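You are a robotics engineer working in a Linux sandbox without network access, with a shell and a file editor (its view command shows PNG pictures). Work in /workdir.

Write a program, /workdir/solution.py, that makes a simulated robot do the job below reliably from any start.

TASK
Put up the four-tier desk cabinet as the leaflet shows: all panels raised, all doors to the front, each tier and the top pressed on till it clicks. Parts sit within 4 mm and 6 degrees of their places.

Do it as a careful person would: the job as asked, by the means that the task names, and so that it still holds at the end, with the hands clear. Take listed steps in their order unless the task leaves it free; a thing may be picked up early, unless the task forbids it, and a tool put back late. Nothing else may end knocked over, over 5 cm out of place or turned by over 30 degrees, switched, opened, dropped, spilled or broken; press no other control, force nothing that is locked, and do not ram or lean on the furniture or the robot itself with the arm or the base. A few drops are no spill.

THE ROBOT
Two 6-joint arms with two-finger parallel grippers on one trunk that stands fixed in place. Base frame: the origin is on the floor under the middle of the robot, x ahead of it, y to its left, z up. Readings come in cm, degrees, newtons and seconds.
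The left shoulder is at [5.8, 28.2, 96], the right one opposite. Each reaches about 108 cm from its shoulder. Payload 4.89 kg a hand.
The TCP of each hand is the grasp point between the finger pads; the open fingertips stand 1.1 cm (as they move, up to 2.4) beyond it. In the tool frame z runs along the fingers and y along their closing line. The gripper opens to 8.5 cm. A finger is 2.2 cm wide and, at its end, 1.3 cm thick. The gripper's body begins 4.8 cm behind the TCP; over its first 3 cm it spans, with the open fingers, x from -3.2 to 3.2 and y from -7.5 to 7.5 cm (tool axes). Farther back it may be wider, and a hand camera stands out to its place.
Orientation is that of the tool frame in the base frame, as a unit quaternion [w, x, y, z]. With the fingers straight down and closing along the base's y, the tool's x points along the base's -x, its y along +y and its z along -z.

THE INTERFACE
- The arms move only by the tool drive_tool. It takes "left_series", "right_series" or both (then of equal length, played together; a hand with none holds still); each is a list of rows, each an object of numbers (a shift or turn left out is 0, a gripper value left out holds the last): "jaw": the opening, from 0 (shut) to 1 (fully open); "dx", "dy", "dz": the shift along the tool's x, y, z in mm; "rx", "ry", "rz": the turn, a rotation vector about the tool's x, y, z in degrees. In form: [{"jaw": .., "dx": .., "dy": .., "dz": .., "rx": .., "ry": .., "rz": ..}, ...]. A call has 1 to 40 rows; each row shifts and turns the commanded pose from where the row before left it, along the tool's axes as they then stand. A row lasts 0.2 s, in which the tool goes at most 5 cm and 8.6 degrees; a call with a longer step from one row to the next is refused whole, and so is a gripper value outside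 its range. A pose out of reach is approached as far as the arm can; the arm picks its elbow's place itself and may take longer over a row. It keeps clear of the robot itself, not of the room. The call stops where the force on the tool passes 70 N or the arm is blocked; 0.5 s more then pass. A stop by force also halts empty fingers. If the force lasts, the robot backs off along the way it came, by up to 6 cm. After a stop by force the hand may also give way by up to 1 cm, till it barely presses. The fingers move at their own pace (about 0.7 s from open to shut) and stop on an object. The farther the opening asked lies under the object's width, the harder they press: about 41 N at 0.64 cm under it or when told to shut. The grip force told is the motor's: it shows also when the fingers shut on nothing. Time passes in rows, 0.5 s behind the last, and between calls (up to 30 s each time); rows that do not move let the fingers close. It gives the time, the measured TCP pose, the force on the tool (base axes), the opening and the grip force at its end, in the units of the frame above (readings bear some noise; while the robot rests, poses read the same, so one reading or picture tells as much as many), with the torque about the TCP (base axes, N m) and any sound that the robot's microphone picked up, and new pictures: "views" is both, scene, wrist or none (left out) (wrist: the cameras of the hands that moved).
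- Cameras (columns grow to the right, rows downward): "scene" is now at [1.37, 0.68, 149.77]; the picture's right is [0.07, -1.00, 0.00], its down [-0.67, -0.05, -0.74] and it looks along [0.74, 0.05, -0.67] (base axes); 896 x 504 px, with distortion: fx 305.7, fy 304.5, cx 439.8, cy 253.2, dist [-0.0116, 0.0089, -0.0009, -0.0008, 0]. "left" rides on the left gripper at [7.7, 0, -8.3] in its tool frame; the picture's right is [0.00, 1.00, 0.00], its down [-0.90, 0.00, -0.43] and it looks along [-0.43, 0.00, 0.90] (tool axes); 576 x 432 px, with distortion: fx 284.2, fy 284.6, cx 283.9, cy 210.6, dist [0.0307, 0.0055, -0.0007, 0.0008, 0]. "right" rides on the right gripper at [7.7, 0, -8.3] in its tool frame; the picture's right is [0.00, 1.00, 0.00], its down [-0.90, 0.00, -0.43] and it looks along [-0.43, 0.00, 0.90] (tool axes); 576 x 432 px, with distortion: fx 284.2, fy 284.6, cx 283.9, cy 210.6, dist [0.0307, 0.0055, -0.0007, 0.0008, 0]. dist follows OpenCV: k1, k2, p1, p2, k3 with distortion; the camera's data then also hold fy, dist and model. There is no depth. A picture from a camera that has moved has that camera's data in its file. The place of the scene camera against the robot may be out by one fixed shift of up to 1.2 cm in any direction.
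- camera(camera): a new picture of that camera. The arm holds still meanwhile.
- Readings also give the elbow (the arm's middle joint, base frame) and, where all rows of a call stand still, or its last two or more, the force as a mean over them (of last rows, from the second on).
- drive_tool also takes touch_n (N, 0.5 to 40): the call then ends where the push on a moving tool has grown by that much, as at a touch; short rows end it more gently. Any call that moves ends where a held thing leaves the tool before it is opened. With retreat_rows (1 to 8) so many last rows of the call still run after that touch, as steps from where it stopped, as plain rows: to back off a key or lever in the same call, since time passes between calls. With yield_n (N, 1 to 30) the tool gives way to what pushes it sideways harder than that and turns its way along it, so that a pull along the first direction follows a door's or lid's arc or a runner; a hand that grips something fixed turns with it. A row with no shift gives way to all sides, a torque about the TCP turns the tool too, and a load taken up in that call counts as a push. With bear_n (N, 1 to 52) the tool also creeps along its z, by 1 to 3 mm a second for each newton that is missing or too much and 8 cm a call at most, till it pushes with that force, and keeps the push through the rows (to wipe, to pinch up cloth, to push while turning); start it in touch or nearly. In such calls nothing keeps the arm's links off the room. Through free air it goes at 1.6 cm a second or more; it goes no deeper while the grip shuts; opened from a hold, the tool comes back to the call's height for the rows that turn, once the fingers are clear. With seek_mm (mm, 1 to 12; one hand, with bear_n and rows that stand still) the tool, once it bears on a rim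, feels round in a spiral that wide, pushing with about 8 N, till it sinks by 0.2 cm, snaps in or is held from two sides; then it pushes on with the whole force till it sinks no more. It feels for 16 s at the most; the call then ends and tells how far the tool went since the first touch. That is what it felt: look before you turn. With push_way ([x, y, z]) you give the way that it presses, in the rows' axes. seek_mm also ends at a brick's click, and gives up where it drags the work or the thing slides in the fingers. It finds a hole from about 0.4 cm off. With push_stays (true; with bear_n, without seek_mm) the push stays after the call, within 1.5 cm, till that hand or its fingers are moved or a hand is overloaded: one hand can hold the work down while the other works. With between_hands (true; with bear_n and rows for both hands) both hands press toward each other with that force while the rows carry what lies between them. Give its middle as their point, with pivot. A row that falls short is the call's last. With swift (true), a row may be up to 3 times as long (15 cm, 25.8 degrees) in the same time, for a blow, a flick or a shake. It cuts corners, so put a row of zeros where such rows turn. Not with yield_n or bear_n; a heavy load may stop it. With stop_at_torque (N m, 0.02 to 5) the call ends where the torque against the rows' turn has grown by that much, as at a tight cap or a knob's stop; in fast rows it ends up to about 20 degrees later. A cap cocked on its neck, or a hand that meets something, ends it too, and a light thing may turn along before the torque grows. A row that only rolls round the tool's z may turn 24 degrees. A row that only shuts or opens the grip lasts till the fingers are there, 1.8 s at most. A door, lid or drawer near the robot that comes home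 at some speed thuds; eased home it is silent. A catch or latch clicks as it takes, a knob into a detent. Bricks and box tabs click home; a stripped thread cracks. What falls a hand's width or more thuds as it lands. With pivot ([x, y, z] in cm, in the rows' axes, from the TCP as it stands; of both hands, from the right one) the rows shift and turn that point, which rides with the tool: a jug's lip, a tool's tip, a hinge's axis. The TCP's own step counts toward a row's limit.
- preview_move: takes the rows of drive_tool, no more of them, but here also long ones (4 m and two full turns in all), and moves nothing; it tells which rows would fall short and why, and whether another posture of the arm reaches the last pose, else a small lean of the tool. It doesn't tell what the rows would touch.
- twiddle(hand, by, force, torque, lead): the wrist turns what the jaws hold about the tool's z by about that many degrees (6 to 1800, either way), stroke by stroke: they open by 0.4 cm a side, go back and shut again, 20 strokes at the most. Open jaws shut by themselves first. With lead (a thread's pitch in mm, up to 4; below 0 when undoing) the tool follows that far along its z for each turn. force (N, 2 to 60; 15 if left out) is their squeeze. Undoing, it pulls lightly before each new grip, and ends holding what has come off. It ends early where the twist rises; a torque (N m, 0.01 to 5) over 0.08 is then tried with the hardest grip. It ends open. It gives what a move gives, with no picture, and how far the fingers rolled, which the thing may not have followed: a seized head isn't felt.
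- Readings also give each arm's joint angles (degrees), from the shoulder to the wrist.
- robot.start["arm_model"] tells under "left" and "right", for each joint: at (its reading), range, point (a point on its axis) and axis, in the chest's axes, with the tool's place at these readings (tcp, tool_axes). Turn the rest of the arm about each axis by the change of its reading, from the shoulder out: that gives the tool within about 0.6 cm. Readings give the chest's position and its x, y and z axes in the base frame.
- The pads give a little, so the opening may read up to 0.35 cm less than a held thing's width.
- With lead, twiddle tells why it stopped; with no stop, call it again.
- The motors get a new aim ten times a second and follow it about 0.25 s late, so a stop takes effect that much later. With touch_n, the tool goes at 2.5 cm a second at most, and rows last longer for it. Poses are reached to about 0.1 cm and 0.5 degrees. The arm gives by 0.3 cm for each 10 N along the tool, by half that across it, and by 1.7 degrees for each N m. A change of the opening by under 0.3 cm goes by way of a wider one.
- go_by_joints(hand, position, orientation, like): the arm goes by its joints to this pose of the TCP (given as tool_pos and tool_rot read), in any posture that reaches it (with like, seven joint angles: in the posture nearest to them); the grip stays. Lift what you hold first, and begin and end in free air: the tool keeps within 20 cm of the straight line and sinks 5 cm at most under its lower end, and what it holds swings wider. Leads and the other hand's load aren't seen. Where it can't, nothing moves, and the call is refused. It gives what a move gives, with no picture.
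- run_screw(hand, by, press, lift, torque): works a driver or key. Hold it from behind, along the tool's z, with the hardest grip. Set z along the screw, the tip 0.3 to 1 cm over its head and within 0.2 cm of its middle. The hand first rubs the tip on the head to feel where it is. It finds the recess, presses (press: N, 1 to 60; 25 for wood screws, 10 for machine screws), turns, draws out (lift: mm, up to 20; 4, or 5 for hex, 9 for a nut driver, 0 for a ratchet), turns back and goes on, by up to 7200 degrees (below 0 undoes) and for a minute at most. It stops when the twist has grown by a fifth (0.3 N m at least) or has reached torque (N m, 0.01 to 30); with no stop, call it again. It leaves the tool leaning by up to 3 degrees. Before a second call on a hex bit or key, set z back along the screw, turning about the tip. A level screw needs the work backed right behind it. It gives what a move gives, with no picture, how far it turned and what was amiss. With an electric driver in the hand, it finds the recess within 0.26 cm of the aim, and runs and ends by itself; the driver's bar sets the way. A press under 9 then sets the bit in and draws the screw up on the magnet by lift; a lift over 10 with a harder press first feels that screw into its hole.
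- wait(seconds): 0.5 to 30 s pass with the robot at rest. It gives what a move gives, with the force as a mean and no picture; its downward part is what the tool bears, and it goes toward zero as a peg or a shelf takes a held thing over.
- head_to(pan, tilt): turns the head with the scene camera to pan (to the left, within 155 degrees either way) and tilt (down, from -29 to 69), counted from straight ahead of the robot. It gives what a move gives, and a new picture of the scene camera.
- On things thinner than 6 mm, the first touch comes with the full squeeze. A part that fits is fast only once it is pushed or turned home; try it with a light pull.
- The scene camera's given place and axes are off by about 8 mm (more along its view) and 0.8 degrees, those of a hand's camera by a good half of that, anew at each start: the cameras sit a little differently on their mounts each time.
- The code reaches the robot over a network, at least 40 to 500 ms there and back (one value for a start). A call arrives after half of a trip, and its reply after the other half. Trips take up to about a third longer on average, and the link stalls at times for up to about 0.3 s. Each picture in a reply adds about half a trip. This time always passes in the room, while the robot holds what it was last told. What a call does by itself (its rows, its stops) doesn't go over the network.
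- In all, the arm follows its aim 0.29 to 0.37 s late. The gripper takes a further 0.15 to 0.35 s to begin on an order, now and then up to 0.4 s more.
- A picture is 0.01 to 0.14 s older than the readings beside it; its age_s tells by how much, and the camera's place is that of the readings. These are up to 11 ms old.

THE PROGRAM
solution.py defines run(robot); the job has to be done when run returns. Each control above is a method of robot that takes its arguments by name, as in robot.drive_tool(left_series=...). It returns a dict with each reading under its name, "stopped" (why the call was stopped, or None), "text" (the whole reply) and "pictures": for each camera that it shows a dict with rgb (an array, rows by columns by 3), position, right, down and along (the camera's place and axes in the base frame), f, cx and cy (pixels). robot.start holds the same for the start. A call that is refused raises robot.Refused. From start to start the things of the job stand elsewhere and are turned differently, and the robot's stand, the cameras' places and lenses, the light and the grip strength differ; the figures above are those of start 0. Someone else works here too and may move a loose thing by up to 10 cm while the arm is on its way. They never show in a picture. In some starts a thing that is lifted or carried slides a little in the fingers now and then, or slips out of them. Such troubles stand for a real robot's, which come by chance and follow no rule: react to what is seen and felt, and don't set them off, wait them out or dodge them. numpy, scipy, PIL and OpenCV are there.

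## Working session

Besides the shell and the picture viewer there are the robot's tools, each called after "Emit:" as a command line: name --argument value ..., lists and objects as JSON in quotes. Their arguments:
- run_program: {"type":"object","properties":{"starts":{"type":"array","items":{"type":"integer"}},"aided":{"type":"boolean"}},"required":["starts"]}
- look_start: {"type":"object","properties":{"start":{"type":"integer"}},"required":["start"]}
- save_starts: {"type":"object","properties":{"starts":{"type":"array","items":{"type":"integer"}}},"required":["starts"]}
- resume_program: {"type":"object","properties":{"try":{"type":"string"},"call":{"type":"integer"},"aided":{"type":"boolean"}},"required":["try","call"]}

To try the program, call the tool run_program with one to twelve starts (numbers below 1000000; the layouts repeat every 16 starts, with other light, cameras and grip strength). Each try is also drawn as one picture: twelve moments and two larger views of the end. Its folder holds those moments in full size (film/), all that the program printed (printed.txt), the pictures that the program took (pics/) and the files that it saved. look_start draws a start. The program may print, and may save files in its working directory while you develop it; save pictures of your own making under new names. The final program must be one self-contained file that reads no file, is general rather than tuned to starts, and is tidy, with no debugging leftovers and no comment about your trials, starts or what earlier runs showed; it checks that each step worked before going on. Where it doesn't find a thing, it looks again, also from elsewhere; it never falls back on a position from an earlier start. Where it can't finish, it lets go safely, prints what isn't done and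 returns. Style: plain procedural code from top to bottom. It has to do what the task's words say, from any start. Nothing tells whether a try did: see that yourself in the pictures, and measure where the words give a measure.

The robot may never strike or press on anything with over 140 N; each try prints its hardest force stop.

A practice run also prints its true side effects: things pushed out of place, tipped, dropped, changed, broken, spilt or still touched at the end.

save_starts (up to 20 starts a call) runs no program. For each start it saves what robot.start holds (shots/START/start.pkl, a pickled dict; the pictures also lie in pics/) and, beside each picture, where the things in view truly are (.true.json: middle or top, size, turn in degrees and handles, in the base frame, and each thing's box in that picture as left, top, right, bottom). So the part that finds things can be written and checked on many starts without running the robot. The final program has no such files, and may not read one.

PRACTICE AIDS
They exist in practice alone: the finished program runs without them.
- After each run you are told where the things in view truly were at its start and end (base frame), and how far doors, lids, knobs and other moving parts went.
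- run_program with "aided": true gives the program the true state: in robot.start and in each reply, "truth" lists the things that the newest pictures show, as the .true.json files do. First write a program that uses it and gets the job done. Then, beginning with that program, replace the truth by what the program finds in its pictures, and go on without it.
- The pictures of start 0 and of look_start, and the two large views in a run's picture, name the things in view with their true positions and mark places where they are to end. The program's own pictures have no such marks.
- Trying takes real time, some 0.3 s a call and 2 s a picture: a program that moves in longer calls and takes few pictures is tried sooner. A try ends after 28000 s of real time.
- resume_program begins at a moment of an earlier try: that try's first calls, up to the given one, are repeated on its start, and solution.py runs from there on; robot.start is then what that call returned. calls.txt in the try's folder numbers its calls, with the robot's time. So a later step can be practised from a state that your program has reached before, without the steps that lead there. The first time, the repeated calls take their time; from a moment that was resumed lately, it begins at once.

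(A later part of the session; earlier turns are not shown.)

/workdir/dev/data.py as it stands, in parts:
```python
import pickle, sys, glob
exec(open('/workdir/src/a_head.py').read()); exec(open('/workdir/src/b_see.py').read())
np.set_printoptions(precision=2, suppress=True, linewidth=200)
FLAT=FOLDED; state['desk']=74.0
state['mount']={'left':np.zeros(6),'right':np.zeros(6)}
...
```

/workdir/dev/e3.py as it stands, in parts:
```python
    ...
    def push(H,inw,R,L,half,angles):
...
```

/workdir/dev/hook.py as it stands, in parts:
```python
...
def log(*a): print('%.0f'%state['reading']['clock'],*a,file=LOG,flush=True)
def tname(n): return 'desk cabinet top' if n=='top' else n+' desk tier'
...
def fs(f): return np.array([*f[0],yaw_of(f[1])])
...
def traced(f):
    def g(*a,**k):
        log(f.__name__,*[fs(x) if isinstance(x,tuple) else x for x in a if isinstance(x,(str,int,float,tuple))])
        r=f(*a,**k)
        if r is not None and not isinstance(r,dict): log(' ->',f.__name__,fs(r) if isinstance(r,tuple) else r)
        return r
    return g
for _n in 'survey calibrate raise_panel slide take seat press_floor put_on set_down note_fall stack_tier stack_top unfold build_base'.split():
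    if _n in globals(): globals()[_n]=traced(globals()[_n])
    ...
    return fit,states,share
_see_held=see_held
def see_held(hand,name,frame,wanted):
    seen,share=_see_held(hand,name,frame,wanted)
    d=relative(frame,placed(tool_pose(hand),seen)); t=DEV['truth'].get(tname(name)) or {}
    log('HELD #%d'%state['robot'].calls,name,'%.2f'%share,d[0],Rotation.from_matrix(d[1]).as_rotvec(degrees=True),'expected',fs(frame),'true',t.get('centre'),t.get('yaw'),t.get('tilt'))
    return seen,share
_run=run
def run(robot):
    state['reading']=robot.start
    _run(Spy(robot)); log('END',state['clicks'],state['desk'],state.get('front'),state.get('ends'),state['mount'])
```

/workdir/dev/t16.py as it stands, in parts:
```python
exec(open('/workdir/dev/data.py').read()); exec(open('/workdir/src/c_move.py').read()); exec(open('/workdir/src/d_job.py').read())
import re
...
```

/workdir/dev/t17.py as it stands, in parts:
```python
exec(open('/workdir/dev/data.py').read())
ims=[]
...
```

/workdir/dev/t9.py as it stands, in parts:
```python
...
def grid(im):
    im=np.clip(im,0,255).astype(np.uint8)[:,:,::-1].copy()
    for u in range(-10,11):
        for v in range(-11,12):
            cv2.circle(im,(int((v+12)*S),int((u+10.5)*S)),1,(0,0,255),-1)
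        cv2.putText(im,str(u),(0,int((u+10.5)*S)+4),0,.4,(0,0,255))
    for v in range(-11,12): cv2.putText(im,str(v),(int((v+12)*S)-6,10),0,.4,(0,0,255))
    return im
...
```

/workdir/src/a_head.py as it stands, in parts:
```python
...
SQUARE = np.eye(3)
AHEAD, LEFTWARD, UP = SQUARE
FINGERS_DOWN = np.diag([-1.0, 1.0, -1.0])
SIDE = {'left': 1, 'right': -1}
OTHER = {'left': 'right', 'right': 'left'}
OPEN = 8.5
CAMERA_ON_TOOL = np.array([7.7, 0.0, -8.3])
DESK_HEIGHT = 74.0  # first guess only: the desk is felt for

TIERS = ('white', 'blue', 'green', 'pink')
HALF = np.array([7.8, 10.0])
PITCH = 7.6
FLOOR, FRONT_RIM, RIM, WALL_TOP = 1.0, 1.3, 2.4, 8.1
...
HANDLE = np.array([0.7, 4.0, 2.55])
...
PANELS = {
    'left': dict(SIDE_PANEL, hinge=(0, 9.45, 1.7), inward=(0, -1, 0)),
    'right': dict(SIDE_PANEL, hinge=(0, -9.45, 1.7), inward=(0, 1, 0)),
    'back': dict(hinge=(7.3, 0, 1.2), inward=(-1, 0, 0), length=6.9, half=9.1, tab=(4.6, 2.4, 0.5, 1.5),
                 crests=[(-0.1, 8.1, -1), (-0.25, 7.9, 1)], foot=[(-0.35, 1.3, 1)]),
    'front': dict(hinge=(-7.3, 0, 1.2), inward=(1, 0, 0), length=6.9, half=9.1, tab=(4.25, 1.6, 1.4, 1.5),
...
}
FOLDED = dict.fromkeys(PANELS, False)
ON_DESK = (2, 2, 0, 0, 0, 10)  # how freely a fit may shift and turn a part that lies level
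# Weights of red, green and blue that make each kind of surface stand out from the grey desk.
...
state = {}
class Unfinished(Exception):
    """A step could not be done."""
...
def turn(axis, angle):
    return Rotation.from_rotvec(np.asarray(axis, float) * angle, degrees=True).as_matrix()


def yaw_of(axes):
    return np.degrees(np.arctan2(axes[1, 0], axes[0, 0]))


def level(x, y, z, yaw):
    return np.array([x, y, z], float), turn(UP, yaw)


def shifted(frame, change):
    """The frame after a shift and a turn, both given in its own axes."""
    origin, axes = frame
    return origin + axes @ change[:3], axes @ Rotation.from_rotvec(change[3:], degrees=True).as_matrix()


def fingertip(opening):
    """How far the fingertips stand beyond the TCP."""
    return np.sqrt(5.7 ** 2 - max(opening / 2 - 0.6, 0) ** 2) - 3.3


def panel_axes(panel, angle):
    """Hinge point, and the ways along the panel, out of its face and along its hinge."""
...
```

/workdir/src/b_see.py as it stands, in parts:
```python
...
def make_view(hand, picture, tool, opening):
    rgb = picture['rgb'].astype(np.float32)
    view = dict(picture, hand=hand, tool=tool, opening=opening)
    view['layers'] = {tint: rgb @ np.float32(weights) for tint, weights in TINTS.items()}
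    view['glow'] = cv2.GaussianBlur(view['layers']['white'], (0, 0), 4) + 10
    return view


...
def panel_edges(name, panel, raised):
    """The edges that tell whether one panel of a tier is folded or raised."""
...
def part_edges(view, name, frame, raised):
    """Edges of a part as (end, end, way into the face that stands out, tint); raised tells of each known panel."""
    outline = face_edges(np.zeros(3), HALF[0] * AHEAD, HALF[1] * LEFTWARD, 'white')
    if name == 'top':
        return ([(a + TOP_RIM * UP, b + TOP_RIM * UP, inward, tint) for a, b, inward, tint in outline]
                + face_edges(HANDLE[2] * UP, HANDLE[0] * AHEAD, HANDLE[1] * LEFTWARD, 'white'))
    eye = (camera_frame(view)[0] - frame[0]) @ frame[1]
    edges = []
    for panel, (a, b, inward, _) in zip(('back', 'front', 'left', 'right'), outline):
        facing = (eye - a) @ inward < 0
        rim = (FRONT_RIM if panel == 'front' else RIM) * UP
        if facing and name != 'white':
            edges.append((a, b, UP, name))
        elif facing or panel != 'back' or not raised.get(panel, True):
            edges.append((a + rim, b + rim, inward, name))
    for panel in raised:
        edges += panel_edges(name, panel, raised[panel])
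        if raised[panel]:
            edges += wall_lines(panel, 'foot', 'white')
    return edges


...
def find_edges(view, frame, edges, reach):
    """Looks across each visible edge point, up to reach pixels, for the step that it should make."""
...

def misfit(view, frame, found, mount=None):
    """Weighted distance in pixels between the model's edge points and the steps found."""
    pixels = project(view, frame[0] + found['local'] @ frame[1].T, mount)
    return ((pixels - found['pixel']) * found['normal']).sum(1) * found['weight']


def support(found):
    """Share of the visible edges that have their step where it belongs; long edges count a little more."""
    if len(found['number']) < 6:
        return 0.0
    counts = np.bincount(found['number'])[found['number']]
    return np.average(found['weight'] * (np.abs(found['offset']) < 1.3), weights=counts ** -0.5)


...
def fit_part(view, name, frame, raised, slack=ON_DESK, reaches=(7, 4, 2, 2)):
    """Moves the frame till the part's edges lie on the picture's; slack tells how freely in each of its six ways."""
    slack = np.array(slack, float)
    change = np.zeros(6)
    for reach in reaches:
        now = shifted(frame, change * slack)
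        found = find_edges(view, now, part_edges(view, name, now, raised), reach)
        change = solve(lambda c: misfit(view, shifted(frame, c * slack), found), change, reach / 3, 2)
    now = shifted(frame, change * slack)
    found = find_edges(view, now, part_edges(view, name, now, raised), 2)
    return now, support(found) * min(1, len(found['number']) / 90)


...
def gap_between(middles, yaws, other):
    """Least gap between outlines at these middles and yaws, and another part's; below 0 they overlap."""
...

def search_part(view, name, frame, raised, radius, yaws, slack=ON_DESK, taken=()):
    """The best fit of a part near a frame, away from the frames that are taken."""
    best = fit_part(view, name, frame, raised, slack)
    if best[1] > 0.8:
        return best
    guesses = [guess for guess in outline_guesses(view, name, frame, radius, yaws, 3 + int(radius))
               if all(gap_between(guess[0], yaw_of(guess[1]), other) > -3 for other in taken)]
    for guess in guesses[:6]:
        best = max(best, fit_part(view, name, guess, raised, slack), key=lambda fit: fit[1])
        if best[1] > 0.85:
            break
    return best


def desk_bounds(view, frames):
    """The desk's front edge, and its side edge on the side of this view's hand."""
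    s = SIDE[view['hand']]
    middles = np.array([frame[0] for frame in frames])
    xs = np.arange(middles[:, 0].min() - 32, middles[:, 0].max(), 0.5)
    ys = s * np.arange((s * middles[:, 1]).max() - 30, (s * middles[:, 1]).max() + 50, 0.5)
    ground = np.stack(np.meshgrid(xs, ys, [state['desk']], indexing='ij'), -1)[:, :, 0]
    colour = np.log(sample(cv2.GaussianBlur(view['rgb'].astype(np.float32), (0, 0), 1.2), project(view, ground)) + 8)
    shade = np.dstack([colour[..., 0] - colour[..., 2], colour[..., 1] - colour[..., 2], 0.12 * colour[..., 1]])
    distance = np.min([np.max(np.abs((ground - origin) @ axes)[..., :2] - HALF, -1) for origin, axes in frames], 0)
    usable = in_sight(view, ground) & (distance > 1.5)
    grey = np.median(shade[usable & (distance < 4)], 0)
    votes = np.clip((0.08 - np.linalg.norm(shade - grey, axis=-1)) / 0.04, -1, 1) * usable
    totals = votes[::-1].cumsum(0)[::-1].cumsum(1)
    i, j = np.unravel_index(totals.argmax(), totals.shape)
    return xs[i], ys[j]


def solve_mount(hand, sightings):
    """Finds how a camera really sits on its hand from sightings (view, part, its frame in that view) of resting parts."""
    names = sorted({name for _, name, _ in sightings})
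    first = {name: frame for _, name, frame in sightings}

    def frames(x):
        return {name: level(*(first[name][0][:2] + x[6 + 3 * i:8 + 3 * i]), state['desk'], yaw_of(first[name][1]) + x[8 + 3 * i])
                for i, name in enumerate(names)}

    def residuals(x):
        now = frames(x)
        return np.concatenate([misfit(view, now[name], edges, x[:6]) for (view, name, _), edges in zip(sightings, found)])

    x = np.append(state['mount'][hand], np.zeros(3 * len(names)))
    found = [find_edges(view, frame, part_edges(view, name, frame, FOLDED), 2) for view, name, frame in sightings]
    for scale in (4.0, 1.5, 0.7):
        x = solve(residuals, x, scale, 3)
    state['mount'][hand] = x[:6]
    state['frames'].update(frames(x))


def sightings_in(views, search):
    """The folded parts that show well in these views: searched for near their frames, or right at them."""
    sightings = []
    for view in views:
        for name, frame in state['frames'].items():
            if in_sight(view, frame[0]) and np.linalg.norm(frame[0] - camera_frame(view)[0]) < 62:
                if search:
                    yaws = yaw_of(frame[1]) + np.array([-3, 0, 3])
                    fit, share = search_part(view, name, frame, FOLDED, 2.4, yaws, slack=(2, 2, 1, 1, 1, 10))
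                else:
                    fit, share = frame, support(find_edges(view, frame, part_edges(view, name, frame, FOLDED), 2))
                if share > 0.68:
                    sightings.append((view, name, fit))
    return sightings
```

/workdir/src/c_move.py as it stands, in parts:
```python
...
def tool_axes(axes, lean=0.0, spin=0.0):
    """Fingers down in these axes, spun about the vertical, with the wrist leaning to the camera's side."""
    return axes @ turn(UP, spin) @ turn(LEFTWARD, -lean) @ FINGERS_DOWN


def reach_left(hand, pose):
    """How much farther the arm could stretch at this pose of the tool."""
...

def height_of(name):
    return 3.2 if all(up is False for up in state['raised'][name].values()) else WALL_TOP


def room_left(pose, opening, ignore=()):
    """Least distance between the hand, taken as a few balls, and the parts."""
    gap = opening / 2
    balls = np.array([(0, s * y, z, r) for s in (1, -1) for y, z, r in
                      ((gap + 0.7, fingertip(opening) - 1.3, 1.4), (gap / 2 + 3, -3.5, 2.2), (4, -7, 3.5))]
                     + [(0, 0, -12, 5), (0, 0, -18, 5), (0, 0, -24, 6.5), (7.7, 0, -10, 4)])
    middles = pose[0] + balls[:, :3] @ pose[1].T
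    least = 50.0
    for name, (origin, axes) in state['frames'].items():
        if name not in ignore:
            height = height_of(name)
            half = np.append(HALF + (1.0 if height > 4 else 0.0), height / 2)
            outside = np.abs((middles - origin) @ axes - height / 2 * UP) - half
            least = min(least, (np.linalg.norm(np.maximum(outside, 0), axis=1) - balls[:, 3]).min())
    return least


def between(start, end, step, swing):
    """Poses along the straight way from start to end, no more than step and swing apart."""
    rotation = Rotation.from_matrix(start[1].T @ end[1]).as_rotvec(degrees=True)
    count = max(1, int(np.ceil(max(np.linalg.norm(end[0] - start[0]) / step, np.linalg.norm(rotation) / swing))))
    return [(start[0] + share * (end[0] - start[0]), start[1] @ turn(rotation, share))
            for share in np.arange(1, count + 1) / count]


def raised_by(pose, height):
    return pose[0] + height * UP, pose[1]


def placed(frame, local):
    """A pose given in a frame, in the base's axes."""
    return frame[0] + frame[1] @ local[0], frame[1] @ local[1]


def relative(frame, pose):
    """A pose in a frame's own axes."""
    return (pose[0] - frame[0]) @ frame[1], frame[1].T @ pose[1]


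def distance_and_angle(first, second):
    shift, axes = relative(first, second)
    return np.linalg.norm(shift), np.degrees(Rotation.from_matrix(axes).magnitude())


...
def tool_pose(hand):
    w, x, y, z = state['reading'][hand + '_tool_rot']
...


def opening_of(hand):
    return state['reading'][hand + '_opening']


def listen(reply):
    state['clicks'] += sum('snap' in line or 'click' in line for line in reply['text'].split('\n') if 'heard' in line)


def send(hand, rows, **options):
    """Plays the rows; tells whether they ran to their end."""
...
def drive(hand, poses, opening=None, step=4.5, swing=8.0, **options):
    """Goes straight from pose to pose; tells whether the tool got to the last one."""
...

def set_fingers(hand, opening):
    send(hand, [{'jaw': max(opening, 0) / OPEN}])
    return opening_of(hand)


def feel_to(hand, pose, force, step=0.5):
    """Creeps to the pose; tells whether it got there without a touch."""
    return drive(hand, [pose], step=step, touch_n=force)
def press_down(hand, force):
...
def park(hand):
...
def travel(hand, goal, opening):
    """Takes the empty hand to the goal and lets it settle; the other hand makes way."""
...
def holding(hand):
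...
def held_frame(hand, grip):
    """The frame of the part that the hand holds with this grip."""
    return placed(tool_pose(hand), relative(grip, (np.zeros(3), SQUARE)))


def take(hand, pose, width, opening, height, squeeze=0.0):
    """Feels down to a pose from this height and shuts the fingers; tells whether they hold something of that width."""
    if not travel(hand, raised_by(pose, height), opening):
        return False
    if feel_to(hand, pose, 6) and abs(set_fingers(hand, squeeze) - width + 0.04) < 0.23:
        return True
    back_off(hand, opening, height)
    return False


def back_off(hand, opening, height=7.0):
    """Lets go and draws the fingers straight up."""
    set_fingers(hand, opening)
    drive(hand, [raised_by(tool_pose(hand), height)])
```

```bash
cd /workdir; cat > src/d_job.py <<'E'
# ---------------------------------------------------------------- looking

def look(hand):
    reply = state['robot'].camera(camera=hand)
    listen(reply)
    return make_view(hand, reply['pictures'][hand], tool_pose(hand), opening_of(hand))


def aim(target, distance, lean, spin):
    """The tool's pose at which its camera has the target in the clear part of the picture."""
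    axes = tool_axes(SQUARE, lean, spin)
    return target - distance * axes @ turn(LEFTWARD, -22) @ UP - axes @ CAMERA_ON_TOOL, axes


def look_at(hand, target, distance, spin=0):
    """A view of the target, as steep as the arm's reach and the parts allow."""
    for twist, farther, lean in product((0, -20, 20, -40, 40), (0, 5), (0, 5, 10, 15, 20, 26, 32)):
        pose = aim(target, distance + farther, lean, spin + twist)
        if reach_left(hand, pose) > 1.5 and room_left(pose, OPEN) > 2.5 and travel(hand, pose, OPEN):
            return look(hand)
    return None


def survey():
    """Finds all parts from above; returns each hand's view."""
    for x, y, height in ((60, 20, 48), (68, 12, 46), (56, 30, 52), (72, 26, 42)):
        views, frames = {}, {}
        for hand, s in SIDE.items():
            camera = np.array([x, s * y, state['desk'] + height])
            travel(hand, (camera - FINGERS_DOWN @ CAMERA_ON_TOOL, FINGERS_DOWN), OPEN)
            views[hand] = look(hand)
        for name in TIERS[1:] + ('white', 'top'):
            yaws = np.arange(-88, 90, 4) if name == 'top' else np.arange(-48, 49, 4)
            fits = [search_part(views[hand], name, level(x + 25, s * y, state['desk'], 0), 32, yaws,
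                                slack=(2, 2, 1, 0, 0, 10), taken=frames.values()) for hand, s in SIDE.items()]
            frame, share = max(fits, key=lambda fit: fit[1])
            if share > 0.62:
                frames[name] = level(*frame[0][:2], state['desk'], yaw_of(frame[1]))
        if len(frames) == len(PARTS):
            state['frames'] = frames
            return views
    raise Unfinished('the parts were not all found')


def measure_desk(views):
    """Sees where the desk ends and feels how high it is."""
    frames = list(state['frames'].values())
    bounds = {hand: desk_bounds(view, frames) for hand, view in views.items()}
    nearest = min(origin[0] for origin, _ in frames) - HALF[0]
    state['front'] = np.clip(max(front for front, _ in bounds.values()), nearest - 6, nearest)
    state['ends'] = bounds['right'][1], bounds['left'][1]
    spots = grid(state['front'] + np.arange(5, 16), np.arange(state['ends'][0] + 5, state['ends'][1] - 5))
    x, y = spots[distance_to(spots, frames).argmax()]
    hand = 'left' if y > 0 else 'right'
    pose = np.array([x, y, state['desk'] + fingertip(0)]), FINGERS_DOWN
    if not travel(hand, raised_by(pose, 8), 0) or feel_to(hand, raised_by(pose, -4), 3, 0.3):
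        raise Unfinished('the desk was not felt')
    state['desk'] = tool_pose(hand)[0][2] - fingertip(0)
    drive(hand, [raised_by(pose, 10)])
    for origin, _ in frames:
        origin[2] = state['desk']


def calibrate(hand, overview):
    """Looks at the parts from several sides to learn how the camera sits; tells whether the views agree."""
    s, frames = SIDE[hand], state['frames']
    near = min(TIERS, key=lambda name: frames[name][0][0] - s * frames[name][0][1])
    views = [overview] + [look_at(hand, frames[name][0], distance, spin)
                          for name, distance, spin in ((near, 30, -80 * s), (near, 30, 80 * s), ('white', 27, 0))]
    if any(view is None for view in views):
        return False
    for _ in range(2):
        sightings = sightings_in(views, search=True)
        if len(sightings) < 4:
            return False
        solve_mount(hand, sightings)
    return all(any(name == near for _, name, _ in sightings_in([view], search=False)) for view in views[:3])


def prepare():
    """Finds the parts, the desk and how each camera sits."""
    pending = list(SIDE)
    for attempt in range(4):
        views = survey()
        if attempt == 0:
            measure_desk(views)
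        pending = [hand for hand in pending if not calibrate(hand, views[hand])]
        if not pending:
            return
        state['mount'].update({hand: np.zeros(6) for hand in pending})
    raise Unfinished('the cameras gave no views that agree')


def panel_states(view, name, frame):
    """For each panel: True if it stands, False if it lies, None if it may lean in between."""
    states = dict(state['raised'][name])
    for panel, believed in states.items():
        lying, standing = (support(find_edges(view, frame, panel_edges(name, panel, up), 2)) for up in (False, True))
        if max(lying, standing) > 0.4:
            states[panel] = bool(standing > lying)
        elif believed and standing < 0.15:
            states[panel] = None
    return states


def recognise(view, name, radius):
    """The part's frame and panels in this view, with how well they fit."""
    frame = state['frames'][name]
    others = [other for key, other in state['frames'].items() if key != name and abs(other[0][2] - frame[0][2]) < 3]
    fit, _ = search_part(view, name, frame, radius, yaw_of(frame[1]) + np.arange(-88, 89, 4), taken=others)
    states = panel_states(view, name, fit)
    fit, share = fit_part(view, name, fit, states)
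    return fit, states, share


def locate(hand, name):
    """Measures a part from close by; if it is not where it was, looks for it from farther off and from the sides."""
    for distance, spin in ((27, 0), (44, 0), (44, -35), (44, 35), (27, -25), (27, 25), (55, 0)):
        for _ in range(3):
            frame = state['frames'][name]
            view = look_at(hand, frame[0], distance, spin)
            if view is None:
                break
            fit, states, share = recognise(view, name, 12 if distance < 30 else 24)
            if share < 0.55:
                break
            state['frames'][name] = fit
            if distance < 30 and np.linalg.norm(fit[0] - frame[0]) < 2.5:
                state['raised'][name] = states
                return fit
            distance, spin = 27, 0
    raise Unfinished('the %s part was not found' % name)


# ---------------------------------------------------------------- raising the panels

def panel_plan(hand, panel):
    """Tool axes in the tier's frame, the slant of the grip on the tab, how far that is lifted, the slant of the push."""
    if panel == 'back':
        return FINGERS_DOWN, 47, 68, 20
    if panel == 'front':
        return FINGERS_DOWN, 20, 68, 0
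    return tool_axes(SQUARE, 0, -90 * SIDE[hand]), 25 if panel == hand else 36, 56, 8


def tab_pose(hand, panel, angle):
    """The tool's pose in the tier's frame as it holds the ends of a panel's tab, with the panel at this angle."""
    upright, slant, _, _ = panel_plan(hand, panel)
    hinge, along, out, pivot = panel_axes(panel, angle)
    distance, width, _, _ = PANELS[panel]['tab']
    axes = turn(pivot, angle - slant) @ upright
    flank = axes[:, 0] * np.sign(upright[:, 0] @ PANELS[panel]['inward'])
    held = hinge + distance * along + out + 0.1 * min(1, angle / 20) * UP
    return held + (0.4 - fingertip(width)) * axes[:, 2] - 0.7 * flank, axes


def push_pose(hand, panel, angle, short=0.0):
    """The tool's pose in the tier's frame as the shut fingers touch the inside of a panel's edge."""
    upright, _, _, slant = panel_plan(hand, panel)
    hinge, along, out, pivot = panel_axes(panel, angle)
    inward = np.array(PANELS[panel]['inward'], float)
    axes = turn(pivot, -slant) @ upright
    flank = axes[:, 0] * np.sign(axes[:, 0] @ inward)
    edge = hinge + PANELS[panel]['length'] * along - 0.17 * out
    return edge + 1.1 * flank - 1.4 * axes[:, 2] + short * inward, axes


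def working_margin(hand, name, frame):
    """How much reach and room the hand has to spare for the panels that still lie, with the tier at this frame."""
    margin = 10.0
    for panel, up in state['raised'][name].items():
        if not up:
            lift = panel_plan(hand, panel)[2]
            for local in (tab_pose(hand, panel, 0), tab_pose(hand, panel, lift), push_pose(hand, panel, 85)):
                pose = placed(frame, local)
                margin = min(margin, reach_left(hand, pose), room_left(pose, 4.4, [name]) - 1)
    return margin


def push_panel(hand, frame, panel):
    """Pushes a half-raised panel on till it snaps upright."""
    first = panel_plan(hand, panel)[2] - 10
    start = placed(frame, push_pose(hand, panel, first, 0.6))
    now = tool_pose(hand)
    axes = frame[1] @ FINGERS_DOWN if panel == 'back' else now[1]
    height = frame[0][2] + 13
    clear = now[0] + 2.4 * (now[1][:, 2] - axes[:, 2])
    drive(hand, [(np.append(clear[:2], max(height, clear[2])), axes)])
    drive(hand, 3 * [(np.append(start[0][:2], height), start[1])], 0)
    if feel_to(hand, start, 6):
        drive(hand, [placed(frame, push_pose(hand, panel, angle)) for angle in np.linspace(first, 85, 10)])
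        drive(hand, [placed(frame, push_pose(hand, panel, 85, 0.8))])
    drive(hand, [raised_by(tool_pose(hand), 5)])


def raise_panel(hand, name, panel):
    """Lifts a lying panel by its tab till it stays, then pushes it upright; a leaning one is only pushed."""
    frame, states = state['frames'][name], state['raised'][name]
    width = PANELS[panel]['tab'][1]
    if states[panel] is None:
        if travel(hand, raised_by(placed(frame, push_pose(hand, panel, 60)), 6), 0):
            push_panel(hand, frame, panel)
            states[panel] = True
    elif take(hand, placed(frame, tab_pose(hand, panel, 0)), width, width + 1.6, 9, width - 0.5):
        lift = panel_plan(hand, panel)[2]
        drive(hand, [placed(frame, tab_pose(hand, panel, angle)) for angle in np.linspace(0, lift, 14)[1:]])
        states[panel] = None
        set_fingers(hand, width + 1.4)
        push_panel(hand, frame, panel)


# ---------------------------------------------------------------- moving the parts on the desk

def on_desk(name):
    return state['frames'][name][0][2] < state['desk'] + 3


def gaps_to_others(name, middles, yaws):
    """Least gap from the part, at these middles and yaws, to the other parts on the desk."""
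    return np.min([gap_between(middles, yaws, other) - (0 if folded(key) else TAB_REACH)
                   for key, other in state['frames'].items() if key != name and on_desk(key)], 0)


def free_place(name, x, y, gap=2.5):
    """The frame nearest to x, y at which the part stands square, on the desk and apart from the others."""
    spots = grid(np.arange(state['front'] + HALF[0] + 1, state['front'] + 32, 0.5),
                 np.arange(state['ends'][0] + HALF[1] + 0.5, state['ends'][1] - HALF[1] - 0.5, 0.5))
    crowding = np.maximum(gap - gaps_to_others(name, spots, np.zeros(len(spots))), 0)
    cost = np.hypot(2 * (spots[:, 0] - x), spots[:, 1] - y) + 30 * crowding
    return level(*spots[cost.argmin()], state['desk'], 0)


def sliding_way(name, goal):
    """Frames by which the part slides to the goal, keeping off the others and off the desk's back."""
    first, last = (np.array([*frame[0][:2], yaw_of(frame[1])]) for frame in (state['frames'][name], goal))
    low, high = np.minimum(first, last), np.maximum(first, last)
    vias = grid(np.linspace(max(low[0] - 4, state['front'] + 6), high[0], 9), np.linspace(low[1] - 8, high[1] + 8, 17),
                np.linspace(low[2], high[2], 5))[:, None]
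    shares = np.linspace(0, 1, 13)[:, None]
    paths = np.concatenate([first + shares * (vias - first), vias + shares[1:] * (last - vias)], 1)
    lengths = np.linalg.norm(np.diff(paths, axis=1) * [1, 1, 0.2], axis=2)
    inside = np.minimum(paths[..., 1] - state['ends'][0], state['ends'][1] - paths[..., 1]) - 6
    gaps = np.minimum(gaps_to_others(name, paths, paths[..., 2]), inside)[:, 1:]
    x, y, yaw = vias[(lengths * (1 + 3 * np.maximum(2.5 - gaps, 0) ** 2)).sum(1).argmin(), 0]
    return [level(x, y, state['desk'], yaw), goal]


def side_tab_grip(side, lean):
    """The tool's pose in a folded tier's frame as it holds a side panel's tab across its thickness."""
    axes = tool_axes(SQUARE, lean)
    return np.array([0, 5.0 * SIDE[side], 2.2 + 1.1 * np.sin(np.radians(lean))]) - fingertip(0) * axes[:, 2], axes


def wall_grip(side, lean):
    """The tool's pose in a tier's frame as it holds a raised side panel, in front of the tab."""
    axes = tool_axes(SQUARE, lean)
    return np.array([-2.9, 9.45 * SIDE[side], 4.0]) - fingertip(0) * axes[:, 2], axes


def slide(hand, name, goal):
    """Slides a tier over the desk to the goal."""
    frame = state['frames'][name]
    way = [frame] + sliding_way(name, goal)
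    standing = state['raised'][name][hand]

    def margin(grip):
        poses = [placed(stop, grip) for stop in way]
        return min(min(3, reach_left(hand, pose), room_left(pose, 2.4, [name])) for pose in poses)

    grip = max([(wall_grip if standing else side_tab_grip)(hand, lean) for lean in (15, 22, 30, 38, 45)], key=margin)
    if take(hand, placed(frame, grip), 0.47, 2.4, 7 if standing else 4):
        stops = [stop for a, b in zip(way, way[1:]) for stop in between(a, b, 1.5, 3.0)]
        drive(hand, [raised_by(placed(stop, grip), 0.15) for stop in [frame] + stops])
        origin, axes = held_frame(hand, grip)
        state['frames'][name] = level(*origin[:2], state['desk'], yaw_of(axes))
        let_go(hand)


def slide_till_there(hand, name, goal):
    for _ in range(6):
        distance, angle = distance_and_angle(locate(hand, name), goal)
        if distance < 1.0 and angle < 3:
            return
        slide(hand, name, goal)
    raise Unfinished('the %s tier could not be moved into place' % name)


def unfold(hand, name):
    """Raises the sides, then the back and the door frame, looking before and after each."""
    s = SIDE[hand]
    for _ in range(24):
        frame = locate(hand, name)
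        lying = [panel for panel in (OTHER[hand], hand, 'back', 'front') if not state['raised'][name][panel]]
        aside = 22 if name == 'white' else max(s * state['frames']['white'][0][1] + 35, 24)
        bench = free_place(name, state['front'], s * aside)
        cramped = working_margin(hand, name, frame) < min(1.0, working_margin(hand, name, bench) - 1.0)
        if state['raised'][name][hand] is None:
            raise_panel(hand, name, hand)
        elif cramped or abs(yaw_of(frame[1])) > 12:
            slide(hand, name, bench)
        elif lying:
            raise_panel(hand, name, lying[0])
        else:
            return
    raise Unfinished('the panels of the %s tier are not all raised' % name)


def build_base():
    """Unfolds the white tier where an arm reaches all of it, and puts it back square."""
    x, y, _ = state['frames']['white'][0]
    hand = 'left' if sum(state['ends']) > 0 else 'right'
    for name in TIERS[1:]:
        if gap_between(np.array([state['front'] + 9, 22.0 * SIDE[hand]]), 0.0, state['frames'][name]) < 2:
            slide_till_there(hand, name, free_place(name, state['front'], 46 * SIDE[hand]))
    unfold(hand, 'white')
    slide_till_there(hand, 'white', free_place('white', np.clip(state['front'] + 12, x - 2.5, x), y, gap=1.0))


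# ---------------------------------------------------------------- stacking

def clicked(name):
    """Whether this part's latch has been heard; each part above the white tier gives one click."""
    return state['clicks'] >= PARTS.index(name)


def see_held(hand, name, expected):
    """The held part's frame in the tool's axes, near the expected one, and how well it fits."""
    view = look(hand)
    slack = (0.1, 0.1, 0.3, 1, 0.5, 0.5) if name == 'top' else (0.25, 0.15, 0.25, 0.5, 1, 0.5)
    fit, share = fit_part(view, name, placed(view['tool'], expected), state['raised'][name], slack, (12, 6, 3, 2))
    return relative(view['tool'], fit), share


def carry(hand, grip, stops):
    """Moves the held part from frame to frame; tells whether the fingers still hold it."""
    stops = [stop for a, b in zip([held_frame(hand, grip)] + stops, stops) for stop in between(a, b, 3.5, 5.0)]
    drive(hand, [placed(stop, grip) for stop in stops])
    return holding(hand)


def bring_over(hand, name, grip, beside, target):
    """Lifts the held part beside the stack and brings it over it; tells whether it still sits in the fingers as taken."""
    seen, first_share = see_held(hand, name, relative(grip, BASE))
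    low = [raised_by(stop, 2.5) for stop in [state['frames'][name]] + sliding_way(name, beside)]
    for stops in (low + [raised_by(beside, target[0][2] + CLEARANCE - beside[0][2])], [raised_by(target, CLEARANCE)]):
        if not carry(hand, grip, stops):
            return False
        now, share = see_held(hand, name, seen)
        distance, angle = distance_and_angle(seen, now)
        if share < 0.55 * first_share or distance > 0.5 or angle > 2.5:
            return False
    return True


def seat(hand, name, grip, target):
    """Lowers the held part till it sinks into its seat, feeling round if it rests on the walls."""
    for du, dv in ((0, 0), (0.3, 0), (-0.3, 0), (0, 0.3), (0, -0.3)):
        pose = placed(shifted(target, np.array([du, dv, 0, 0, 0, 0])), grip)
        if not feel_to(hand, raised_by(pose, 1.1), 4):
            return False
        touched = not feel_to(hand, raised_by(pose, -0.8), 4, 0.15)
        height = tool_pose(hand)[0][2] - pose[0][2]
        if clicked(name) or touched and abs(height) < 0.24 or not holding(hand):
            return True
        drive(hand, [raised_by(tool_pose(hand), 1.1 - height)])
    return False


def press_till_click(hand, name):
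    for force in (8, 14, 20):
        if not clicked(name):
            press_down(hand, force)


def press_floor(hand, name):
    """Presses on the middle of a seated tier's floor till it clicks."""
    origin, axes = state['frames'][name]
    for lean in (5, 10, 15):
        tool = tool_axes(axes, lean)
        pose = origin + FLOOR * UP - fingertip(0) * tool[:, 2], tool
        if reach_left(hand, raised_by(pose, 9)) > 1:
            break
    if travel(hand, raised_by(pose, 9), 0):
        if feel_to(hand, raised_by(pose, 1), 4) and not feel_to(hand, raised_by(pose, -0.6), 4, 0.2):
            press_till_click(hand, name)
        drive(hand, [raised_by(pose, 9)])


def set_down(hand, name, grip, place, target):
    """Brings the held part back to a place on the desk; if it has left the fingers, notes where it should lie."""
    now = held_frame(hand, grip)
    height = max(now[0][2], target[0][2] + CLEARANCE)
    stops = [raised_by(frame, height - frame[0][2]) for frame in (now, place)] + [raised_by(place, 5.5)]
    if holding(hand) and carry(hand, grip, stops):
        feel_to(hand, placed(raised_by(place, -1), grip), 4, 0.3)
    origin, axes = held_frame(hand, grip)
    on_stack = np.linalg.norm((origin - target[0])[:2]) < 9
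    state['frames'][name] = level(*origin[:2], target[0][2] if on_stack else state['desk'], yaw_of(axes))
    let_go(hand)


def put_on(hand, name, grip, target):
    """Seats the held part on the stack and presses it; one that does not go on is brought back to the desk."""
    grip = grip_as_taken(hand, state['frames'][name], grip)
    beside = free_place(name, target[0][0], target[0][1] + 29 * SIDE[hand], gap=4.5)
    if not (on_desk(name) and bring_over(hand, name, grip, beside, target) and seat(hand, name, grip, target)):
        set_down(hand, name, grip, beside, target)
        return
    state['frames'][name] = target
    if name == 'top' and holding(hand):
        press_till_click(hand, name)
    let_go(hand)
    if name != 'top' and not clicked(name):
        press_floor(hand, name)


def handle_grip(spin, lean):
    """The tool's pose in the top's frame as it holds the handle: by its ends with no spin, else across it."""
    axes = tool_axes(SQUARE, lean, spin)
    width = 2 * HANDLE[0 if spin else 1]
    return (1.15 + 1.1 * abs(np.sin(np.radians(lean)))) * UP - fingertip(width) * axes[:, 2], axes, width


def plan_top(hand, target):
    """Of the top's two like frames and its grips, those with which the arm best reaches both it and the target."""
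    origin, axes = state['frames']['top']
    plans = []
    for half_turn, spin, lean in product((0, 180), (-90, 0, 90), range(-40, 41, 10)):
        frame = origin, axes @ turn(UP, half_turn)
        *grip, width = handle_grip(spin, lean)
        pose, swing = placed(frame, grip), yaw_of(frame[1])
        if abs(swing) < 110 and abs(swing + spin) < 115:
            stretched = pose, raised_by(pose, 6), raised_by(placed(target, grip), CLEARANCE)
            margin = min(2.5, room_left(pose, width + 1, ['top']), *(reach_left(hand, stop) for stop in stretched))
            plans.append((3 * margin + 3 * (spin != 0) - 0.03 * abs(lean) - 0.01 * abs(swing), frame, grip, width))
    return max(plans, key=lambda plan: plan[0])[1:]


def hand_for(name):
    return 'left' if state['frames'][name][0][1] > state['frames']['white'][0][1] else 'right'


def measure_seat(hand, below):
    """Measures the highest tier of the stack, and so the whole stack; returns the frame of the next part."""
    frame = locate(hand, below)
    for depth, name in enumerate(TIERS[TIERS.index(below)::-1]):
        state['frames'][name] = raised_by(frame, -depth * PITCH)
    return raised_by(frame, PITCH)


def stack(name, below):
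    """Puts a part on the tier below, again and again till it clicks."""
    for _ in range(12):
        hand = hand_for(name)
        if name != 'top' and on_desk(name):
            unfold(hand, name)
        target = measure_seat(hand, below) if on_desk(name) else raised_by(state['frames'][below], PITCH)
        frame = locate(hand, name)
        if name == 'top':
            frame, grip, width = plan_top(hand, target)
            state['frames'][name] = frame
        else:
            grip, width = wall_grip(hand, 15), 0.44
        if not clicked(name) and take(hand, placed(frame, grip), width, min(width + 2, OPEN), 4 if name == 'top' else 7):
            put_on(hand, name, grip, target)
        if clicked(name):
            return
    raise Unfinished('the %s part is not on' % name)


def check_cabinet():
    """Looks whether the top sits on the highest tier."""
    hand, seat_frame = hand_for('top'), raised_by(state['frames'][TIERS[-1]], PITCH)
    state['frames']['top'] = seat_frame
    locate(hand, 'top')


def run(robot):
    state.update(robot=robot, reading=robot.start, desk=DESK_HEIGHT, clicks=0, frames={},
                 mount={hand: np.zeros(6) for hand in SIDE},
                 raised={name: {} if name == 'top' else dict.fromkeys(PANELS, False) for name in PARTS})
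    try:
        prepare()
        build_base()
        for below, name in zip(PARTS, PARTS[1:]):
            stack(name, below)
        check_cabinet()
        print('The cabinet is up.')
    except (Unfinished, robot.Refused) as reason:
        print('Not finished: %s. Not yet on: %s.' % (reason, ', '.join(PARTS[state['clicks'] + 1:]) or 'nothing'))
    for hand in SIDE:
        park(hand)
E
python - <<'E'
s=open('/workdir/src/a_head.py').read()
s=s.replace("TIERS = ('white', 'blue', 'green', 'pink')\n","TIERS = ('white', 'blue', 'green', 'pink')\nPARTS = TIERS + ('top',)\n")
s=s.replace("FOLDED = dict.fromkeys(PANELS, False)\n","TAB_REACH = 1.3  # how far the tabs of raised panels stand out from the outline\nCLEARANCE = 4.0  # how high over its seat a part is carried\n")
s=s.replace("AHEAD, LEFTWARD, UP = SQUARE\n","AHEAD, LEFTWARD, UP = SQUARE\nBASE = np.zeros(3), SQUARE\n")
s=s.replace('''def fingertip(''','''def grid(*ranges):
    """Every combination of the values, one to a row."""
    return np.stack(np.meshgrid(*ranges), -1).reshape(-1, len(ranges))


def distance_to(spots, frames):
    """How far the spots lie outside the nearest of the parts at these frames."""
    return np.min([np.max(np.abs((spots[..., :2] - origin[:2]) @ axes[:2, :2]) - HALF, -1) for origin, axes in frames], 0)


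def fingertip(''')
open('/workdir/src/a_head.py','w').write(s)

s=open('/workdir/src/b_see.py').read()
s=s.replace('''    for panel in raised:
        edges += panel_edges(name, panel, raised[panel])
        if raised[panel]:
''','''    for panel, up in raised.items():
        if up is not None:
            edges += panel_edges(name, panel, up)
        if up:
''')
s=s.replace("panel != 'back' or not raised.get(panel, True):","panel != 'back' or raised[panel] is False:")
s=s.replace("; raised tells of each known panel.","; raised tells how its panels are.")
s=s.replace("def search_part(view, name, frame, raised, radius,","def search_part(view, name, frame, radius,")
s=s.replace("    best = fit_part(view, name, frame, raised, slack)\n","    raised = state['raised'][name]\n    best = fit_part(view, name, frame, raised, slack)\n")
s=s.replace("search_part(view, name, frame, FOLDED, 2.4","search_part(view, name, frame, 2.4")
s=s.replace("    distance = np.min([np.max(np.abs((ground - origin) @ axes)[..., :2] - HALF, -1) for origin, axes in frames], 0)\n","    distance = distance_to(ground, frames)\n")
s=s.replace("found = [find_edges(view, frame, part_edges(view, name, frame, FOLDED), 2) for view, name, frame in sightings]","found = [edges_at(view, name, frame, state['raised'][name], 2) for view, name, frame in sightings]")
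s=s.replace("support(find_edges(view, frame, part_edges(view, name, frame, FOLDED), 2))","support(edges_at(view, name, frame, state['raised'][name], 2))")
s=s.replace("find_edges(view, now, part_edges(view, name, now, raised), reach)","edges_at(view, name, now, raised, reach)").replace("find_edges(view, now, part_edges(view, name, now, raised), 2)","edges_at(view, name, now, raised, 2)")
s=s.replace("def misfit(","def edges_at(view, name, frame, raised, reach):\n    return find_edges(view, frame, part_edges(view, name, frame, raised), reach)\n\n\ndef misfit(")
assert 'FOLDED' not in s
open('/workdir/src/b_see.py','w').write(s)

s=open('/workdir/src/c_move.py').read()
a=s.index('def height_of'); b=s.index('def room_left')
s=s[:a]+'''def folded(name):
    return all(up is False for up in state['raised'][name].values())


'''+s[b:]
s=s.replace('''            height = height_of(name)
            half = np.append(HALF + (1.0 if height > 4 else 0.0), height / 2)
''','''            height, margin = (3.2, 0.0) if folded(name) else (WALL_TOP, 1.0)
            half = np.append(HALF + margin, height / 2)
''')
s=s.replace("sum('snap' in line or 'click' in line for line in reply['text'].split('\\n') if 'heard' in line)","sum(line.count('snap') for line in reply['text'].split('\\n') if line.startswith('heard'))")
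s=s.replace("relative(grip, (np.zeros(3), SQUARE))","relative(grip, BASE)")
s=s.replace("    back_off(hand, opening, height)\n","    set_fingers(hand, opening)\n    drive(hand, [raised_by(pose, height)])\n")
a=s.index('def back_off')
s=s[:a]+'''def grip_as_taken(hand, frame, grip):
    """The grip that the hand really has: the pads centre the part between them, but not along them."""
    shift, axes = relative(placed(frame, grip), tool_pose(hand))
    return shifted(grip, np.append(shift, Rotation.from_matrix(axes).as_rotvec(degrees=True)) * [1, 0, 1, 0, 1, 0])


def let_go(hand):
    """Opens the fingers a little and draws them straight up."""
    set_fingers(hand, min(opening_of(hand) + 2, OPEN))
    drive(hand, [raised_by(tool_pose(hand), 7)])


'''
open('/workdir/src/c_move.py','w').write(s)

s=open('/workdir/dev/hook.py').read()
s=s.replace("set_down note_fall stack_tier stack_top unfold","set_down bring_over stack check_cabinet unfold")
a=s.index('_see_held=see_held'); b=s.index('_run=run')
s=s[:a]+'''_see_held=see_held
def see_held(hand,name,expected):
    seen,share=_see_held(hand,name,expected)
    d=relative(expected,seen); t=DEV['truth'].get(tname(name)) or {}
    log('HELD #%d'%state['robot'].calls,name,'%.2f'%share,d[0],Rotation.from_matrix(d[1]).as_rotvec(degrees=True),'expected',fs(placed(tool_pose(hand),expected)),'true',t.get('centre'),t.get('yaw'),t.get('tilt'))
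    return seen,share
FAULTS={}; DEV['carry']=0
_carry=carry
def carry(hand,grip,stops):
    DEV['carry']+=1; f=FAULTS.get(DEV['carry'])
    if f is None: return _carry(hand,grip,stops)
    path=[s for a,b in zip([held_frame(hand,grip)]+stops,stops) for s in between(a,b,1.,2.)]
    path=path[:max(1,int(round(f*len(path))))]
    drive(hand,[placed(s,grip) for s in path[2::3]+path[-1:]]); log('DROP at',fs(held_frame(hand,grip)))
    set_fingers(hand,min(OPEN,opening_of(hand)+0.35)); send(hand,[{}]*3); set_fingers(hand,0)
    return holding(hand)
'''+s[b:]
s=s.replace("if isinstance(x,tuple) else x for x in a if isinstance(x,(str,int,float,tuple))","if isinstance(x,(tuple,list)) else x for x in a if isinstance(x,(str,int,float,tuple,list))")
open('/workdir/dev/hook.py','w').write(s)
s=open('/workdir/dev/data.py').read()
s=s.replace("FLAT=FOLDED;","FLAT=FOLDED=dict.fromkeys(PANELS,False); state['raised']={n:{} if n=='top' else dict(FOLDED) for n in PARTS};")
open('/workdir/dev/data.py','w').write(s)
E
grep -h heard runs/016_start7/log.txt | cut -c1-140 | head -3; grep -n "heard" -r runs/012_start0/printed.txt | head -2; grep -n -E 'take left|put_on' runs/016_start4/log.txt | tail -4 | cut -c1-100;  grep -E 'SEE|HELD' runs/016_start4/log.txt | tail -22 | cut -c1-60
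```

```text
468    #202 l 9 {'touch_n': 4} [ 74.91 -10.54  85.03] F [0.0, 0.2, -0.6] op 0.02 heard: snap stopped in row 8 (left hand): the force on the 
646    #277 r 10 {'touch_n': 4} [ 75.19 -10.54  92.63] F [-0.2, -0.4, -0.7] op 0.0 heard: snap stopped in row 9 (right hand): the force on t
845    #360 l 6 {'touch_n': 4} [ 74.88 -10.58 100.29] F [0.0, -0.4, -0.3] op 0.0 heard: snap stopped in row 6 (left hand): the force on the 
18:press5 [76.23  1.74 85.05] [-0.4, 0.8, 5.6] ['heard: snap']
429:822 put_on left pink [ -3.52   9.45   7.52 180.  ] [73.55 -5.85 96.78  0.03]
447:852  -> put_on True
459:874 put_on right top [ 0.   -0.42  3.7  90.  ] [ 73.44  -5.85 104.38   0.04]
472:897  -> put_on True
605 SEE #253 green [ 70.71 -46.06  73.98   0.85] 0.79 UUUU e
610 SEE #255 blue [73.51 -5.78 81.58  0.01] 0.77 UUUU err [ 
614 SEE #257 green [ 70.74 -46.05  73.98   0.83] 0.80 UUUU e
622 HELD #261 green 0.72 [-0.06 -0.07  0.01] [-0.11  0.19 -0
627 HELD #263 green 0.81 [ 0.01 -0.01  0.01] [-0.08  0.19 -0
631 HELD #265 green 0.72 [ 0.02 -0.02 -0.02] [-0.05  0.19 -0
657 SEE #276 pink [94.86 13.52 73.98  4.6 ] 0.72 ffff err [ 
676 SEE #284 pink [70.59 29.4  73.98 -0.06] 0.94 ffff err [ 
710 SEE #297 pink [70.75 29.26 73.98 -0.43] 0.89 fUff err [ 
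744 SEE #310 pink [70.92 29.29 73.98 -0.63] 0.85 UUff err [ 
774 SEE #323 pink [71.22 29.36 73.98 -0.89] 0.84 UUUf err [ 
804 SEE #336 pink [71.2  29.51 73.98 -0.24] 0.83 UUUU err [ 
809 SEE #338 green [73.55 -5.85 89.18  0.03] 0.82 UUUU err [
814 SEE #340 pink [71.19 29.48 73.98 -0.25] 0.83 UUUU err [ 
822 HELD #344 pink 0.71 [ 0.05  0.03 -0.02] [-0.06 -0.25 -0.
826 HELD #346 pink 0.61 [ 0.02  0.02 -0.  ] [ 0.22 -0.03  0.
830 HELD #348 pink 0.70 [ 0.02 -0.03 -0.04] [ 0.13 -0.09  0.
859 SEE #360 pink [73.44 -5.85 96.78  0.04] 0.71 UUUU err [ 
865 SEE #362 top [ 95.89 -30.93  73.98  -9.87] 0.97  err [-0
874 HELD #366 top 0.90 [ 0.03 -0.03 -0.13] [ 0.07 -0.09 -0.1
881 HELD #368 top 0.91 [-0.03  0.02  0.06] [-0.    0.02  0.1
885 HELD #370 top 0.92 [-0.03  0.   -0.  ] [ 0.1  -0.01  0.1
```

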